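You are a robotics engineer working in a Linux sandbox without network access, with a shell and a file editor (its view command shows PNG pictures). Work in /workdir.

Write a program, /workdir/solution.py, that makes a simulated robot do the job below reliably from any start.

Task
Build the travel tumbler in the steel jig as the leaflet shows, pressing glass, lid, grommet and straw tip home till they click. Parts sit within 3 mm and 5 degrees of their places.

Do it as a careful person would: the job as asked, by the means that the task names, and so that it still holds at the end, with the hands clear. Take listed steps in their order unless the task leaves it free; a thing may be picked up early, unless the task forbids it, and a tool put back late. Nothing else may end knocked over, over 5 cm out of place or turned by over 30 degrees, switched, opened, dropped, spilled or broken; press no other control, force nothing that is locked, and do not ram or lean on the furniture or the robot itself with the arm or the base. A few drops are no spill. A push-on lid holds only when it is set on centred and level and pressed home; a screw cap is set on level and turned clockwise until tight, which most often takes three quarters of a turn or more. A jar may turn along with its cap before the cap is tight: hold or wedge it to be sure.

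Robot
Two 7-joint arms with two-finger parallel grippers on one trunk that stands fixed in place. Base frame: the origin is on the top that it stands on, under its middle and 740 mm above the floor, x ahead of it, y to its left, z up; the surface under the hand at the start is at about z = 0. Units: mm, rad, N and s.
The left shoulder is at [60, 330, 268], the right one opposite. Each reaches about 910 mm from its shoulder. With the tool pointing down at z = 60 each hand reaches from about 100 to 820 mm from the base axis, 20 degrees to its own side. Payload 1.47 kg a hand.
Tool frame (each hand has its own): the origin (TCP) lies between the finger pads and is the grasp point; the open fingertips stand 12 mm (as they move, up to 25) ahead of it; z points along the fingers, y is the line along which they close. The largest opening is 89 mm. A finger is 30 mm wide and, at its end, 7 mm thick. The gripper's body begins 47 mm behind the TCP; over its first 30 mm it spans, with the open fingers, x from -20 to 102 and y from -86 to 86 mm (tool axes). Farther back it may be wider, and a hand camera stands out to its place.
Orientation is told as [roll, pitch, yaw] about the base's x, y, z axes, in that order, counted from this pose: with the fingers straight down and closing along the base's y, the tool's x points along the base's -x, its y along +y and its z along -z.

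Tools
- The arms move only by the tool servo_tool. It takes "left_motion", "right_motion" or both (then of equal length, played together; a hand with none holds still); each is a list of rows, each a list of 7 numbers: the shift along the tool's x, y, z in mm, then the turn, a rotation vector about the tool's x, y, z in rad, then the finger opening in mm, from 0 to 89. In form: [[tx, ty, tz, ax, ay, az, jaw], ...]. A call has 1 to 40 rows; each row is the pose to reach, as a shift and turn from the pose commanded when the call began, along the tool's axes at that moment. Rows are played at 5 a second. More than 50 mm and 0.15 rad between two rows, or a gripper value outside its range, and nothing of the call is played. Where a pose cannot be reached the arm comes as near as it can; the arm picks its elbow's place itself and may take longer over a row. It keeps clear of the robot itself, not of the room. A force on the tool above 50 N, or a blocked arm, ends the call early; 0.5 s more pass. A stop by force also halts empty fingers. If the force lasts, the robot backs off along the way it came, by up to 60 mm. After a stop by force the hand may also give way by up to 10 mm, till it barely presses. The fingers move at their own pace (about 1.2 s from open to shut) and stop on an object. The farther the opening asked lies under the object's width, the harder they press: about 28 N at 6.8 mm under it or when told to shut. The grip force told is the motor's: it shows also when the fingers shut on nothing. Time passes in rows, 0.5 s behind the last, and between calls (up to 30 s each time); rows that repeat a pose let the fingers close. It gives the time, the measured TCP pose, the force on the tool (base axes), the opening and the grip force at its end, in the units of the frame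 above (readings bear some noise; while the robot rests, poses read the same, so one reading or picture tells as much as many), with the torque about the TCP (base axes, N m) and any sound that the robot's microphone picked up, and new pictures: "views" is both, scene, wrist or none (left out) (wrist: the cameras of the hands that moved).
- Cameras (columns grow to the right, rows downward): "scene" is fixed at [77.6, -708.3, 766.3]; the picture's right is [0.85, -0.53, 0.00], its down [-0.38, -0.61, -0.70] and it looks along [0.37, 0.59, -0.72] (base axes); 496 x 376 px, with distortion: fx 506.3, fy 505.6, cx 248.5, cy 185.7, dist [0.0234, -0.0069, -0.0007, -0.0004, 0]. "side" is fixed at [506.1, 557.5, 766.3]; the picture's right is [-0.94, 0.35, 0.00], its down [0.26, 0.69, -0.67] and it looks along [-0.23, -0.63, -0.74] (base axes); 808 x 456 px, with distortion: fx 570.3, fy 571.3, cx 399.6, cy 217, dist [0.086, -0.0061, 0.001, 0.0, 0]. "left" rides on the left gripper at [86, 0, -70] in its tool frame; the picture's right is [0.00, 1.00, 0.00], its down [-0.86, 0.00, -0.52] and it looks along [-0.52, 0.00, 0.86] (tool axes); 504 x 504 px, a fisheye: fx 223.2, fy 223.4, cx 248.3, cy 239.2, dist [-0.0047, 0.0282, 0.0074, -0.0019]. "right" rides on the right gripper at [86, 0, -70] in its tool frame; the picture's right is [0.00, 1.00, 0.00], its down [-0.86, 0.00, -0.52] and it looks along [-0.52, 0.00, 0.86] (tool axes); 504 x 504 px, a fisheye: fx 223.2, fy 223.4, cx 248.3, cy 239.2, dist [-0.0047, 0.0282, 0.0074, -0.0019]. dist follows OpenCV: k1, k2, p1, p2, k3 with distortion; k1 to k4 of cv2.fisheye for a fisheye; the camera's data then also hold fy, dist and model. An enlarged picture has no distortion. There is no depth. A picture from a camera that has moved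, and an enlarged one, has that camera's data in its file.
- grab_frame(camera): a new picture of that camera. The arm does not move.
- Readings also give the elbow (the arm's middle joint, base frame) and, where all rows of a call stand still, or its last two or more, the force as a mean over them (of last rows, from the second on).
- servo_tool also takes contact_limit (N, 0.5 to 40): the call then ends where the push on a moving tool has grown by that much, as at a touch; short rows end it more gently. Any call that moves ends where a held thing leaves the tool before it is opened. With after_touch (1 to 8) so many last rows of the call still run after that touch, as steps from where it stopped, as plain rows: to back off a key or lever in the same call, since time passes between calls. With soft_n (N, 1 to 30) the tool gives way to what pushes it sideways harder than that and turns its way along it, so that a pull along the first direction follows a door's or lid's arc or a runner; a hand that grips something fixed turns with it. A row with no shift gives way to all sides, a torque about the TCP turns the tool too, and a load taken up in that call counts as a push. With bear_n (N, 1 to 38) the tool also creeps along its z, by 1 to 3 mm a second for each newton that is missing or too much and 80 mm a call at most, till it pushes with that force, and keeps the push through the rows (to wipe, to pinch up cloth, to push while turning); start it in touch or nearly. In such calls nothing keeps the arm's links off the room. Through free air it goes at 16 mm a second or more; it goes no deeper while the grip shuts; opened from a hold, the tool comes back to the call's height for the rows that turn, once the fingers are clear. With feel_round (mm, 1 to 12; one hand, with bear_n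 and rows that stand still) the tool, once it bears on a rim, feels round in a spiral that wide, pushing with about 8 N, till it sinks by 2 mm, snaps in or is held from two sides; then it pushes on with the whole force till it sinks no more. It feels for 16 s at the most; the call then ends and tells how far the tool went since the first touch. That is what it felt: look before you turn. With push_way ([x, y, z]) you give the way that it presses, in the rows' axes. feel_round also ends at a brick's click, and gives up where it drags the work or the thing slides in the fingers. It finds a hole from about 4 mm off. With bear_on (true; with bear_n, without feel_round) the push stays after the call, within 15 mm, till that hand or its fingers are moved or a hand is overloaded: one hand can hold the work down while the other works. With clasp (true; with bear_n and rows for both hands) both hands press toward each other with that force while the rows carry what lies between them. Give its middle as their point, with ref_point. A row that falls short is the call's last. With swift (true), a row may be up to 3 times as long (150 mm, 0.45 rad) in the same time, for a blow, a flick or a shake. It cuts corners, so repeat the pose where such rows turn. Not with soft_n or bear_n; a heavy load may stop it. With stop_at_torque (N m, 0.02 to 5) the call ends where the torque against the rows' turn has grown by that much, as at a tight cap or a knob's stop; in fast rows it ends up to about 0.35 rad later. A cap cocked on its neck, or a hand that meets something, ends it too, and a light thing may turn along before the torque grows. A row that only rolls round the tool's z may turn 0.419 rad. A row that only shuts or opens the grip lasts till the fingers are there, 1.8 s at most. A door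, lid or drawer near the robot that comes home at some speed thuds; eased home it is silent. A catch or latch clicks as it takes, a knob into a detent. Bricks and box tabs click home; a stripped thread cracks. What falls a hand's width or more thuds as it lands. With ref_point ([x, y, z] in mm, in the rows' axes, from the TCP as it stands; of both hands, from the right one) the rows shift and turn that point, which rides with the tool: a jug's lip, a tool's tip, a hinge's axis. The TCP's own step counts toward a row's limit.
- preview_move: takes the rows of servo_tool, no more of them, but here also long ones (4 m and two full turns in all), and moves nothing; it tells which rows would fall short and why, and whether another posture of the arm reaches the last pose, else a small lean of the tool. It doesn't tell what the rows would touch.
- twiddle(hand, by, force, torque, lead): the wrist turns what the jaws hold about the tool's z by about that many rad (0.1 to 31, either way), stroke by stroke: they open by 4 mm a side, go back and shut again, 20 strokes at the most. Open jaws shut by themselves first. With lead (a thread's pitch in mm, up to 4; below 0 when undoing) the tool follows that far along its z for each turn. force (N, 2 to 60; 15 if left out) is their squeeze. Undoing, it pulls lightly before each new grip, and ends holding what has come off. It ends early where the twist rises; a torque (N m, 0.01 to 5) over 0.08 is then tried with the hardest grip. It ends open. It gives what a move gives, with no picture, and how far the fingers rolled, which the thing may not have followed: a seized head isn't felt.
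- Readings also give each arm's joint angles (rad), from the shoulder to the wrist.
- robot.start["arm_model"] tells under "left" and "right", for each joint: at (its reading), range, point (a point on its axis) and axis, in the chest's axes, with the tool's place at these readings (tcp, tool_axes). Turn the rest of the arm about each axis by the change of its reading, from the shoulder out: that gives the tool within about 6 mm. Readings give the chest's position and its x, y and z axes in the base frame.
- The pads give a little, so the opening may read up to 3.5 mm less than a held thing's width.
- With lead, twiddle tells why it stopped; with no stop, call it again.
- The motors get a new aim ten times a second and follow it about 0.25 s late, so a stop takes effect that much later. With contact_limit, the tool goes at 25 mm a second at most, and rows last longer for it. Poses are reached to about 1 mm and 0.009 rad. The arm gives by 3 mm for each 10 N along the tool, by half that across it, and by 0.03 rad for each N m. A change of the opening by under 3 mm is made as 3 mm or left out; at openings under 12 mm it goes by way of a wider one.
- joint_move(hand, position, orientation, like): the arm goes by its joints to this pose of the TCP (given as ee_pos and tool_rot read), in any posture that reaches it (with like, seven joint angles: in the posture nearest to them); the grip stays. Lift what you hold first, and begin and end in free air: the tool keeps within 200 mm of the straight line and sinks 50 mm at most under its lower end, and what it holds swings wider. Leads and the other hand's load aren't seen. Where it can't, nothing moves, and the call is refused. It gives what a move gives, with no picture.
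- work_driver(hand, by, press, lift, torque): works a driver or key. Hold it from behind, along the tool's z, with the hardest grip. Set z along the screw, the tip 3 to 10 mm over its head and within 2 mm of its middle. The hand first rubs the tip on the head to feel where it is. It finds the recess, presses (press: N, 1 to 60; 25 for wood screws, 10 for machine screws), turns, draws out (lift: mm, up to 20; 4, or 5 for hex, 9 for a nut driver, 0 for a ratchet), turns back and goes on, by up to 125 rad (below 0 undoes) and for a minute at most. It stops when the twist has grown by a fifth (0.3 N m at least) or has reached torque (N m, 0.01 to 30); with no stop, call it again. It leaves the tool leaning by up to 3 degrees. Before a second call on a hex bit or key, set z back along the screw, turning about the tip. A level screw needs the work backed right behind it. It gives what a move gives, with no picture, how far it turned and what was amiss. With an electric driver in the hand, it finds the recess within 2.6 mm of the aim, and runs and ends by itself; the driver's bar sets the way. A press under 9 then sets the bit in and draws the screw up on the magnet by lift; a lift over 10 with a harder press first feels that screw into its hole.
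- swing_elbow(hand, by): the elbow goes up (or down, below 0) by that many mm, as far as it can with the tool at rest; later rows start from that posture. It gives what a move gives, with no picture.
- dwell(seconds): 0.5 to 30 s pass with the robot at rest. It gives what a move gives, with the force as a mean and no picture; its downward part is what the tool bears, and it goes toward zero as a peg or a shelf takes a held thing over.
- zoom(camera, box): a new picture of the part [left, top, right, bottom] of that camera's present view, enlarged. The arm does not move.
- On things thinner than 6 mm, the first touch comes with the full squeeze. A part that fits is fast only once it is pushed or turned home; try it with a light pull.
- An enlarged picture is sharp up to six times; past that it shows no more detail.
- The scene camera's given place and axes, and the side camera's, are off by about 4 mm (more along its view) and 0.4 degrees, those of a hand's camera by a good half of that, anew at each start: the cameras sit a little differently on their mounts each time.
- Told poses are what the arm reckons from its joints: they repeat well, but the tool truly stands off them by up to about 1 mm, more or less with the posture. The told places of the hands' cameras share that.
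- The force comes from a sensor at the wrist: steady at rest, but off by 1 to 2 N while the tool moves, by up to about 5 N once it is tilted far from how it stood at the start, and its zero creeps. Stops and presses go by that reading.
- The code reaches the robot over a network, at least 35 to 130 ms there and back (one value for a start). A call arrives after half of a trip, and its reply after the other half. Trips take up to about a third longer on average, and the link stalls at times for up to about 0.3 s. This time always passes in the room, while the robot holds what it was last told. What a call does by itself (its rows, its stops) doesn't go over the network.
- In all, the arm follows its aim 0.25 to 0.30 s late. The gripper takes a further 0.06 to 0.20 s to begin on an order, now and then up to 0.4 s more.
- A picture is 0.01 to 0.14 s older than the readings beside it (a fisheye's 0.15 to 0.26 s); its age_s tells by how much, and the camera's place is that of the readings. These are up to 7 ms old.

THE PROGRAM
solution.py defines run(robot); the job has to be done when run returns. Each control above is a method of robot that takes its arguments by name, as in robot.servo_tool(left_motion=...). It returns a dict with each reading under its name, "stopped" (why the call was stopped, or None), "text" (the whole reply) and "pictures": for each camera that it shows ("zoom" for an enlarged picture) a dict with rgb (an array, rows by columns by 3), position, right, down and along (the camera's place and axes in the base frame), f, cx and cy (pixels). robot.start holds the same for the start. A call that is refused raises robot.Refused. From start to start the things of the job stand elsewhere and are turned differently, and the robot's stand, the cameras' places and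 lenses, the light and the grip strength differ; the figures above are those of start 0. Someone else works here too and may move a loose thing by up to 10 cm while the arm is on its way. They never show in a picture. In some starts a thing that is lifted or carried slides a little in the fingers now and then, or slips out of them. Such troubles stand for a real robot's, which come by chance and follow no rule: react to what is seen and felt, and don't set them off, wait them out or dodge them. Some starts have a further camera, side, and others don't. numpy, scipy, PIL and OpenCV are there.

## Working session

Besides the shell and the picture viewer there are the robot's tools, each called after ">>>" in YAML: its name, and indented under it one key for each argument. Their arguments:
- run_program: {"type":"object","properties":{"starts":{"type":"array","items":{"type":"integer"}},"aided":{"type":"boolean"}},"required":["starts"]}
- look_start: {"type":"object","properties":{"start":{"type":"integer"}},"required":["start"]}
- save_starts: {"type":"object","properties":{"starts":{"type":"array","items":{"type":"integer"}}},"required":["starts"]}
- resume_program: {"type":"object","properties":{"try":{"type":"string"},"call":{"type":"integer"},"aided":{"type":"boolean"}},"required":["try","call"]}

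Start 0 reads:
time_s: 0.0
left_ee_pos: [462.1, -24.7, 310.6]
left_tool_rot: [0.0, 0.0, 0.002]
left_ft_force: [0.0, 0.0, 0.0]
left_torque: [0.0, 0.0, 0.0]
left_finger_gap: 88.7
left_grip_force: 0.2
left_joint angles: [0.606, 0.201, 0.133, 1.559, -0.026, 1.384, -2.4]
left_elbow: [145.9, 261.9, 545.0]
right_ee_pos: [478.3, -438.5, 326.8]
right_tool_rot: [0.0, 0.0, 0.0]
right_ft_force: [0.0, 0.0, 0.0]
right_torque: [0.0, 0.0, 0.0]
right_finger_gap: 88.7
right_grip_force: 0.0
right_joint angles: [-1.079, -0.223, 0.737, 1.927, 0.152, 1.384, 2.758]
right_elbow: [79.0, -290.0, 561.9]
chest position: [-0.3, -0.1, 268.0]
chest axes: [[1.0, 0.0004, 0.0], [-0.0004, 1.0, 0.0], [0.0, 0.0, 1.0]]
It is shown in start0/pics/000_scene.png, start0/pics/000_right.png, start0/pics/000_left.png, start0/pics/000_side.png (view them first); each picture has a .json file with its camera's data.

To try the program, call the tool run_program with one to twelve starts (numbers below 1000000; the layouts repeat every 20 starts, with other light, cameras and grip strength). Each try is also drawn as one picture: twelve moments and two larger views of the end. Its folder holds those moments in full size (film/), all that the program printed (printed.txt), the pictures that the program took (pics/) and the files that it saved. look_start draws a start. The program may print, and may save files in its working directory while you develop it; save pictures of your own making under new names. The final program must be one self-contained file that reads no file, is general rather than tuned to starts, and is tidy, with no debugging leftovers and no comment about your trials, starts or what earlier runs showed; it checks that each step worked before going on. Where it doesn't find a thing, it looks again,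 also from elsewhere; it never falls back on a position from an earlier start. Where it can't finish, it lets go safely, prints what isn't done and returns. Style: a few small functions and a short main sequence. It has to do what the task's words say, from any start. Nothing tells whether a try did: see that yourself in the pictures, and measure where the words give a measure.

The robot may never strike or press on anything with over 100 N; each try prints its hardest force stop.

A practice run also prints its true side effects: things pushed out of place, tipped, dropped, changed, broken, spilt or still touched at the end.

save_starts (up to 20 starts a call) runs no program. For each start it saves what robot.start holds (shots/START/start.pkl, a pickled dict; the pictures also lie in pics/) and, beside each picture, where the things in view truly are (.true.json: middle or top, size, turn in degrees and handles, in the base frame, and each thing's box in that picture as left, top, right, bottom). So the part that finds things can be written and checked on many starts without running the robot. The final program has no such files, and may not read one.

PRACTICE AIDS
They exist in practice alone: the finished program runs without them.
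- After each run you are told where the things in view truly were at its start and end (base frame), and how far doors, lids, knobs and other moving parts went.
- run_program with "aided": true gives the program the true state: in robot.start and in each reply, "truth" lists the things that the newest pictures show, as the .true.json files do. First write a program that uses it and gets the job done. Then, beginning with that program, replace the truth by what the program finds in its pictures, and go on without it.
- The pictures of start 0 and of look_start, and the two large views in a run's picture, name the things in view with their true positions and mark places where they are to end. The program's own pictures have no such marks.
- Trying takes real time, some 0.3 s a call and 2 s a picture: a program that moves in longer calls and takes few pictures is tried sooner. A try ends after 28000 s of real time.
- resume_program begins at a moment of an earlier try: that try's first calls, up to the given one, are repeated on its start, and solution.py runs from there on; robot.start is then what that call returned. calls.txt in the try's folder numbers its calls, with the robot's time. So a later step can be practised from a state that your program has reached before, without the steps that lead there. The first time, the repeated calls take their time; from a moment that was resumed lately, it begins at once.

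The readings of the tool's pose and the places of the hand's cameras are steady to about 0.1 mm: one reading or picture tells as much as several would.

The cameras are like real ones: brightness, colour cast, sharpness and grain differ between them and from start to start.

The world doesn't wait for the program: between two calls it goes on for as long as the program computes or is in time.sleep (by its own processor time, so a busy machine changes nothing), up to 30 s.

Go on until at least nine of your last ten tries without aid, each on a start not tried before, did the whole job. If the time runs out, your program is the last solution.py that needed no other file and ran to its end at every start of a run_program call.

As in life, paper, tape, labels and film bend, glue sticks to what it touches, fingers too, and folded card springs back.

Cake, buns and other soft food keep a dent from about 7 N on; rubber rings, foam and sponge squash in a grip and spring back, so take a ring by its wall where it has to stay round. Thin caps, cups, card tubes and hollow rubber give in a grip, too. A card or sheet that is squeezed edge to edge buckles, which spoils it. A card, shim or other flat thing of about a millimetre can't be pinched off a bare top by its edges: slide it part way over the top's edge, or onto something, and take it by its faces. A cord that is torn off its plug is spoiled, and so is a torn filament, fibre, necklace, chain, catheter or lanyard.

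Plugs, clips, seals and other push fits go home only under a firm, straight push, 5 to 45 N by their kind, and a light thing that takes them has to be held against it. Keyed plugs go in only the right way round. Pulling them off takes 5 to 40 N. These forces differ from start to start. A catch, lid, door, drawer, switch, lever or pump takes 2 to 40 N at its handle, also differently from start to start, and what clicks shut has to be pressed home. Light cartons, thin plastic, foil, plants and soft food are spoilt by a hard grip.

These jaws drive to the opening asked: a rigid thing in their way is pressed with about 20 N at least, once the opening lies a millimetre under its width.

```bash
cd /workdir && ls -laR . | head -50 && for f in start0/pics/*.json; do echo $f; cat $f; echo; done; nproc; free -g; python3 -V
```

```text
.:
total 16
drwxr-xr-x  4 agent agent 4096 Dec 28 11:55 .
drwxr-xr-x 22 root  root  4096 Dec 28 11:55 ..
drwxr-xr-x  2 agent agent 4096 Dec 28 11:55 pics
drwxr-xr-x  3 agent agent 4096 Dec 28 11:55 start0

./pics:
total 8
drwxr-xr-x 2 agent agent 4096 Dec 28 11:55 .
drwxr-xr-x 4 agent agent 4096 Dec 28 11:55 ..

./start0:
total 12
drwxr-xr-x 3 agent agent 4096 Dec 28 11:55 .
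drwxr-xr-x 4 agent agent 4096 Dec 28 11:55 ..
drwxr-xr-x 2 agent agent 4096 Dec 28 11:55 pics

./start0/pics:
total 1392
drwxr-xr-x 2 agent agent   4096 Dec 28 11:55 .
drwxr-xr-x 3 agent agent   4096 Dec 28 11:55 ..
-rw-r--r-- 1 agent agent    269 Jan  1  1970 000_left.json
-rw-r--r-- 1 agent agent 316206 Jan  1  1970 000_left.png
-rw-r--r-- 1 agent agent    259 Jan  1  1970 000_right.json
-rw-r--r-- 1 agent agent 282819 Jan  1  1970 000_right.png
-rw-r--r-- 1 agent agent    274 Jan  1  1970 000_scene.json
-rw-r--r-- 1 agent agent 312034 Jan  1  1970 000_scene.png
-rw-r--r-- 1 agent agent    268 Jan  1  1970 000_side.json
-rw-r--r-- 1 agent agent 476961 Jan  1  1970 000_side.png
start0/pics/000_left.json
{"position": [375.6, -24.1, 381.6], "right": [-0.0008, 1.0, -0.0003], "down": [0.8563, 0.0009, 0.5165], "along": [0.5165, 0.0001, -0.8563], "f": 223.2, "cx": 248.3, "cy": 239.2, "fy": 223.4, "dist": [-0.0047, 0.0282, 0.0074, -0.0019], "model": "fisheye", "age_s": 0.25}
start0/pics/000_right.json
{"position": [393.6, -438.9, 396.7], "right": [-0.0, 1.0, 0.0], "down": [0.8567, 0.0, 0.516], "along": [0.516, 0.0001, -0.8567], "f": 223.2, "cx": 248.3, "cy": 239.2, "fy": 223.4, "dist": [-0.0047, 0.0282, 0.0074, -0.0019], "model": "fisheye", "age_s": 0.173}
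start0/pics/000_scene.json
{"position": [77.6, -708.3, 766.3], "right": [0.8504, -0.5262, 0.0], "down": [-0.3771, -0.6094, -0.6974], "along": [0.367, 0.5931, -0.7166], "f": 506.3, "cx": 248.5, "cy": 185.7, "fy": 505.6, "dist": [0.0234, -0.0069, -0.0007, -0.0004, 0], "model": "radial", "age_s": 0.089}
start0/pics/000_side.json
{"position": [506.1, 557.5, 766.3], "right": [-0.9377, 0.3474, 0.0], "down": [0.2567, 0.6928, -0.6739], "along": [-0.2341, -0.6319, -0.7388], "f": 570.3, "cx": 399.6, "cy": 217.0, "fy": 571.3, "dist": [0.086, -0.0061, 0.001, 0.0, 0], "model": "radial", "age_s": 0.114}
2
               total        used        free      shared  buff/cache   available
Mem:               3           0           3           0           0           3
Swap:              0           0           0
Python 3.13.15
```

View /workdir/start0/pics/000_scene.png

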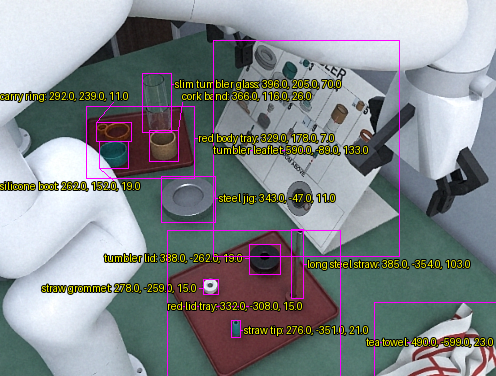

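View /workdir/start0/pics/000_side.png

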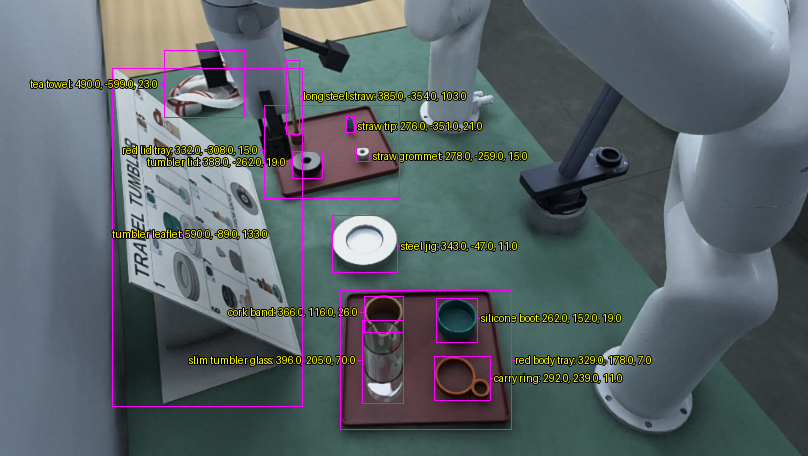

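View /workdir/start0/pics/000_left.png

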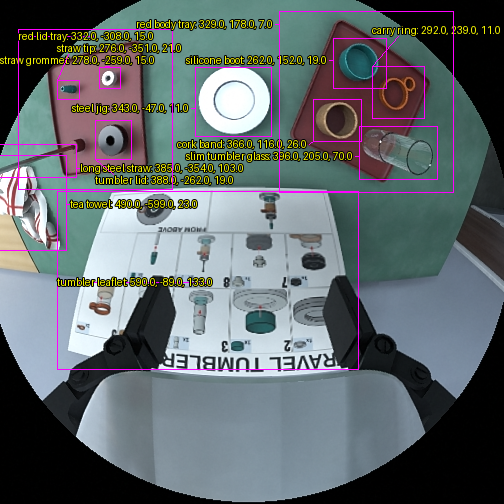

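View /workdir/start0/pics/000_right.png

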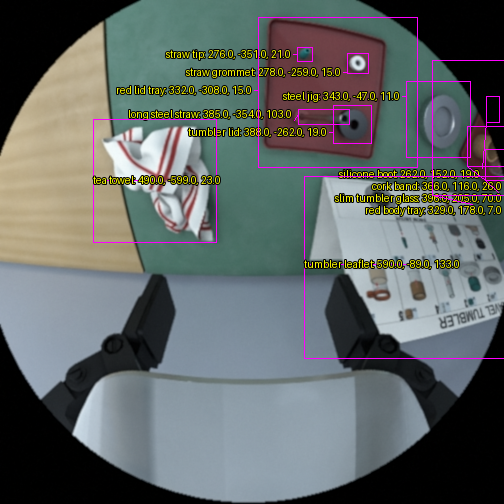

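>>> save_starts:
  starts: [0,1,2,3,4,5,6,7,8,9,10,11,12,13,14,15,16,17,18,19]

```text
shots/0: start.pkl, pics/000_scene.true.json, pics/000_right.true.json, pics/000_left.true.json, pics/000_side.true.json
shots/1: start.pkl, pics/000_scene.true.json, pics/000_right.true.json, pics/000_left.true.json, pics/000_side.true.json
shots/2: start.pkl, pics/000_scene.true.json, pics/000_right.true.json, pics/000_left.true.json, pics/000_side.true.json
shots/3: start.pkl, pics/000_scene.true.json, pics/000_right.true.json, pics/000_left.true.json, pics/000_side.true.json
shots/4: start.pkl, pics/000_scene.true.json, pics/000_right.true.json, pics/000_left.true.json, pics/000_side.true.json
shots/5: start.pkl, pics/000_scene.true.json, pics/000_right.true.json, pics/000_left.true.json, pics/000_side.true.json
shots/6: start.pkl, pics/000_scene.true.json, pics/000_right.true.json, pics/000_left.true.json, pics/000_side.true.json
shots/7: start.pkl, pics/000_scene.true.json, pics/000_right.true.json, pics/000_left.true.json, pics/000_side.true.json
shots/8: start.pkl, pics/000_scene.true.json, pics/000_right.true.json, pics/000_left.true.json, pics/000_side.true.json
shots/9: start.pkl, pics/000_scene.true.json, pics/000_right.true.json, pics/000_left.true.json, pics/000_side.true.json
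shots/10: start.pkl, pics/000_scene.true.json, pics/000_right.true.json, pics/000_left.true.json, pics/000_side.true.json
shots/11: start.pkl, pics/000_scene.true.json, pics/000_right.true.json, pics/000_left.true.json, pics/000_side.true.json
shots/12: start.pkl, pics/000_scene.true.json, pics/000_right.true.json, pics/000_left.true.json, pics/000_side.true.json
shots/13: start.pkl, pics/000_scene.true.json, pics/000_right.true.json, pics/000_left.true.json, pics/000_side.true.json
shots/14: start.pkl, pics/000_scene.true.json, pics/000_right.true.json, pics/000_left.true.json, pics/000_side.true.json
shots/15: start.pkl, pics/000_scene.true.json, pics/000_right.true.json, pics/000_left.true.json, pics/000_side.true.json
shots/16: start.pkl, pics/000_scene.true.json, pics/000_right.true.json, pics/000_left.true.json, pics/000_side.true.json
shots/17: start.pkl, pics/000_scene.true.json, pics/000_right.true.json, pics/000_left.true.json, pics/000_side.true.json
shots/18: start.pkl, pics/000_scene.true.json, pics/000_right.true.json, pics/000_left.true.json, pics/000_side.true.json
shots/19: start.pkl, pics/000_scene.true.json, pics/000_right.true.json, pics/000_left.true.json, pics/000_side.true.json
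```

```bash
cd /workdir && ls shots/0 shots/0/pics; cat shots/0/pics/000_scene.true.json; echo; python3 -c "
import pickle
s=pickle.load(open('shots/0/start.pkl','rb'))
for k,v in s.items():
    if k=='pictures':
        for c,p in v.items(): print(c,{a:(b.shape if a=='rgb' else b) for a,b in p.items()})
    else: print(k,':',v)
"; pip list 2>/dev/null
```

```text
shots/0:
pics
start.pkl

shots/0/pics:
000_left.json
000_left.png
000_left.true.json
000_right.json
000_right.png
000_right.true.json
000_scene.json
000_scene.png
000_scene.true.json
000_side.json
000_side.png
000_side.true.json
{"time_s": 0.0, "things": [{"name": "steel jig", "centre": [343.0, -47.0, 11.0], "size": [110.0, 110.0, 22.0], "yaw": 84.0, "tilt": 0, "foot_top_z": [0.0, 22.0], "box": [161, 176, 215, 222]}, {"name": "silicone boot", "centre": [262.0, 152.0, 19.0], "size": [59.0, 59.0, 28.0], "yaw": 71.0, "tilt": 0, "foot_top_z": [5.0, 33.0], "box": [99, 141, 128, 168]}, {"name": "cork band", "centre": [366.0, 116.0, 26.0], "size": [57.0, 57.0, 42.0], "yaw": 71.0, "tilt": 0, "foot_top_z": [5.0, 47.0], "box": [149, 130, 178, 161]}, {"name": "carry ring", "centre": [292.0, 239.0, 11.0], "size": [80.0, 57.0, 12.0], "yaw": 131.0, "tilt": 0, "foot_top_z": [5.0, 17.0], "box": [96, 122, 131, 141]}, {"name": "long steel straw", "centre": [385.0, -354.0, 103.0], "size": [8.0, 8.0, 195.0], "yaw": 88.0, "tilt": 0, "foot_top_z": [5.0, 200.0], "box": [291, 229, 303, 298]}, {"name": "slim tumbler glass", "centre": [396.0, 205.0, 70.0], "size": [53.0, 53.0, 130.0], "yaw": 71.0, "tilt": 0, "foot_top_z": [5.0, 135.0], "box": [142, 73, 171, 132]}, {"name": "tumbler lid", "centre": [388.0, -262.0, 19.0], "size": [55.0, 55.0, 27.0], "yaw": 88.0, "tilt": 0, "foot_top_z": [5.0, 32.0], "box": [249, 244, 280, 274]}, {"name":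 "straw grommet", "centre": [278.0, -259.0, 15.0], "size": [25.0, 24.0, 19.0], "yaw": 88.0, "tilt": 0, "foot_top_z": [5.0, 24.0], "box": [203, 279, 218, 294]}, {"name": "straw tip", "centre": [276.0, -351.0, 21.0], "size": [15.0, 15.0, 32.0], "yaw": 88.0, "tilt": 0, "foot_top_z": [5.0, 37.0], "box": [231, 320, 240, 337]}, {"name": "tumbler leaflet", "centre": [590.0, -89.0, 133.0], "size": [420.0, 193.0, 265.0], "yaw": -90.0, "tilt": 0, "foot_top_z": [0.0, 265.0], "box": [213, 40, 399, 256]}, {"name": "tea towel", "centre": [490.0, -599.0, 23.0], "corners": [[405.0, -529.0, 17.0], [401.0, -711.0, 15.0], [600.0, -609.0, 9.0], [623.0, -512.0, 22.0]], "top_z": 64.0, "own_corners": [[623.0, -512.0, 22.0], [606.0, -596.0, 1.0], [393.0, -636.0, 1.0], [514.0, -572.0, 45.0]], "lies_open": 0.24, "box": [374, 302, 499, 378]}, {"name": "red lid tray", "centre": [332.0, -308.0, 15.0], "size": [210.0, 230.0, 29.0], "yaw": -92.0, "tilt": 0, "foot_top_z": [0.0, 29.0], "box": [167, 230, 340, 378]}, {"name": "red body tray", "centre": [329.0, 178.0, 7.0], "size": [210.0, 230.0, 14.0], "yaw": -109.0, "tilt": 0, "foot_top_z": [0.0, 14.0], "box": [86, 106, 194, 178]}]}
stopped : None
text : time_s: 0.0
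left_ee_pos: [462.1, -24.7, 310.6]
left_tool_rot: [0.0, 0.0, 0.002]
left_ft_force: [0.0, 0.0, 0.0]
left_torque: [0.0, 0.0, 0.0]
left_finger_gap: 88.7
left_grip_force: 0.2
left_joint angles: [0.606, 0.201, 0.133, 1.559, -0.026, 1.384, -2.4]
left_elbow: [145.9, 261.9, 545.0]
right_ee_pos: [478.3, -438.5, 326.8]
right_tool_rot: [0.0, 0.0, 0.0]
right_ft_force: [0.0, 0.0, 0.0]
right_torque: [0.0, 0.0, 0.0]
right_finger_gap: 88.7
right_grip_force: 0.0
right_joint angles: [-1.079, -0.223, 0.737, 1.927, 0.152, 1.384, 2.758]
right_elbow: [79.0, -290.0, 561.9]
chest position: [-0.3, -0.1, 268.0]
chest axes: [[1.0, 0.0004, 0.0], [-0.0004, 1.0, 0.0], [0.0, 0.0, 1.0]]
time_s : 0.0
left_ee_pos : [462.1, -24.7, 310.6]
left_tool_rot : [0.0, 0.0, 0.002]
left_ft_force : [0.0, 0.0, 0.0]
left_torque : [0.0, 0.0, 0.0]
left_finger_gap : 88.7
left_grip_force : 0.2
left_joint angles : [0.606, 0.201, 0.133, 1.559, -0.026, 1.384, -2.4]
left_elbow : [145.9, 261.9, 545.0]
right_ee_pos : [478.3, -438.5, 326.8]
right_tool_rot : [0.0, 0.0, 0.0]
right_ft_force : [0.0, 0.0, 0.0]
right_torque : [0.0, 0.0, 0.0]
right_finger_gap : 88.7
right_grip_force : 0.0
right_joint angles : [-1.079, -0.223, 0.737, 1.927, 0.152, 1.384, 2.758]
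right_elbow : [79.0, -290.0, 561.9]
chest position : [-0.3, -0.1, 268.0]
chest axes : [[1.0, 0.0004, 0.0], [-0.0004, 1.0, 0.0], [0.0, 0.0, 1.0]]
scene {'position': array([  77.6, -708.3,  766.3]), 'right': array([ 0.8504, -0.5262,  0.    ]), 'down': array([-0.3771, -0.6094, -0.6974]), 'along': array([ 0.367 ,  0.5931, -0.7166]), 'f': 506.3, 'cx': 248.5, 'cy': 185.7, 'fy': 505.6, 'dist': array([ 0.0234, -0.0069, -0.0007, -0.0004,  0.    ]), 'model': 'radial', 'age_s': 0.089, 'rgb': (376, 496, 3)}
right {'position': array([ 393.6, -438.9,  396.7]), 'right': array([-0.,  1.,  0.]), 'down': array([0.8567, 0.    , 0.516 ]), 'along': array([ 5.160e-01,  1.000e-04, -8.567e-01]), 'f': 223.2, 'cx': 248.3, 'cy': 239.2, 'fy': 223.4, 'dist': array([-0.0047,  0.0282,  0.0074, -0.0019]), 'model': 'fisheye', 'age_s': 0.173, 'rgb': (504, 504, 3)}
left {'position': array([375.6, -24.1, 381.6]), 'right': array([-8.e-04,  1.e+00, -3.e-04]), 'down': array([0.8563, 0.0009, 0.5165]), 'along': array([ 5.165e-01,  1.000e-04, -8.563e-01]), 'f': 223.2, 'cx': 248.3, 'cy': 239.2, 'fy': 223.4, 'dist': array([-0.0047,  0.0282,  0.0074, -0.0019]), 'model': 'fisheye', 'age_s': 0.25, 'rgb': (504, 504, 3)}
side {'position': array([506.1, 557.5, 766.3]), 'right': array([-0.9377,  0.3474,  0.    ]), 'down': array([ 0.2567,  0.6928, -0.6739]), 'along': array([-0.2341, -0.6319, -0.7388]), 'f': 570.3, 'cx': 399.6, 'cy': 217.0, 'fy': 571.3, 'dist': array([ 0.086 , -0.0061,  0.001 ,  0.    ,  0.    ]), 'model': 'radial', 'age_s': 0.114, 'rgb': (456, 808, 3)}
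arm_model : {'left': {'at': [0.60615, 0.20071, 0.13282, 1.55823, -0.02653, 1.3844, -2.39948], 'range': [[-3.05433, 3.05433], [-2.02458, 2.05949], [-3.05433, 3.05433], [-0.05236, 3.15905], [-3.05433, 3.05433], [-1.65806, 3.10669], [-3.05433, 3.05433]], 'point': [[60.0, 330.0, 0.0], [60.0, 330.0, 0.0], [108.0, 296.7, 287.2], [145.9, 262.0, 276.8], [406.2, 26.6, 289.5], [406.2, 26.6, 289.5], [462.3, -24.8, 192.5]], 'axis': [[0.0, 0.0, -1.0], [0.5697, 0.8219, 0.0], [-0.1638, 0.1135, -0.9799], [0.6713, 0.7407, -0.0264], [-0.7249, 0.6635, 0.1852], [0.6752, 0.7377, -0.0004], [0.0001, 0.0004, 1.0]], 'slides': [False, False, False, False, False, False, False], 'tcp': [462.2, -24.9, 42.7], 'tool_axes': [[-1.0, -0.0009, 0.0001], [-0.0009, 1.0, -0.0004], [-0.0001, -0.0004, -1.0]]}, 'right': {'at': [-1.07879, -0.2227, 0.73583, 1.92684, 0.15132, 1.38405, 2.75745], 'range': [[-3.05433, 3.05433], [-2.02458, 2.05949], [-3.05433, 3.05433], [-0.05236, 3.15905], [-3.05433, 3.05433], [-1.65806, 3.10669], [-3.05433, 3.05433]], 'point': [[60.0, -330.0, 0.0], [60.0, -330.0, 0.0], [29.4, -273.0, 285.8], [78.4, -289.8, 294.4], [408.1, -410.3, 305.8], [408.1, -410.3, 305.8], [478.4, -438.7, 208.7]], 'axis': [[0.0, 0.0, 1.0], [0.8814, 0.4724, 0.0], [-0.1043, 0.1946, 0.9753], [0.3441, 0.9272, -0.1482], [0.9109, -0.3679, -0.1866], [0.3745, 0.9272, -0.0001], [-0.0009, 0.0002, -1.0]], 'slides': [False, False, False, False, False, False, False], 'tcp': [478.3, -438.7, 58.9], 'tool_axes': [[-1.0, -0.0004, 0.0009], [-0.0004, 1.0, 0.0002], [-0.0009, 0.0002, -1.0]]}}
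```

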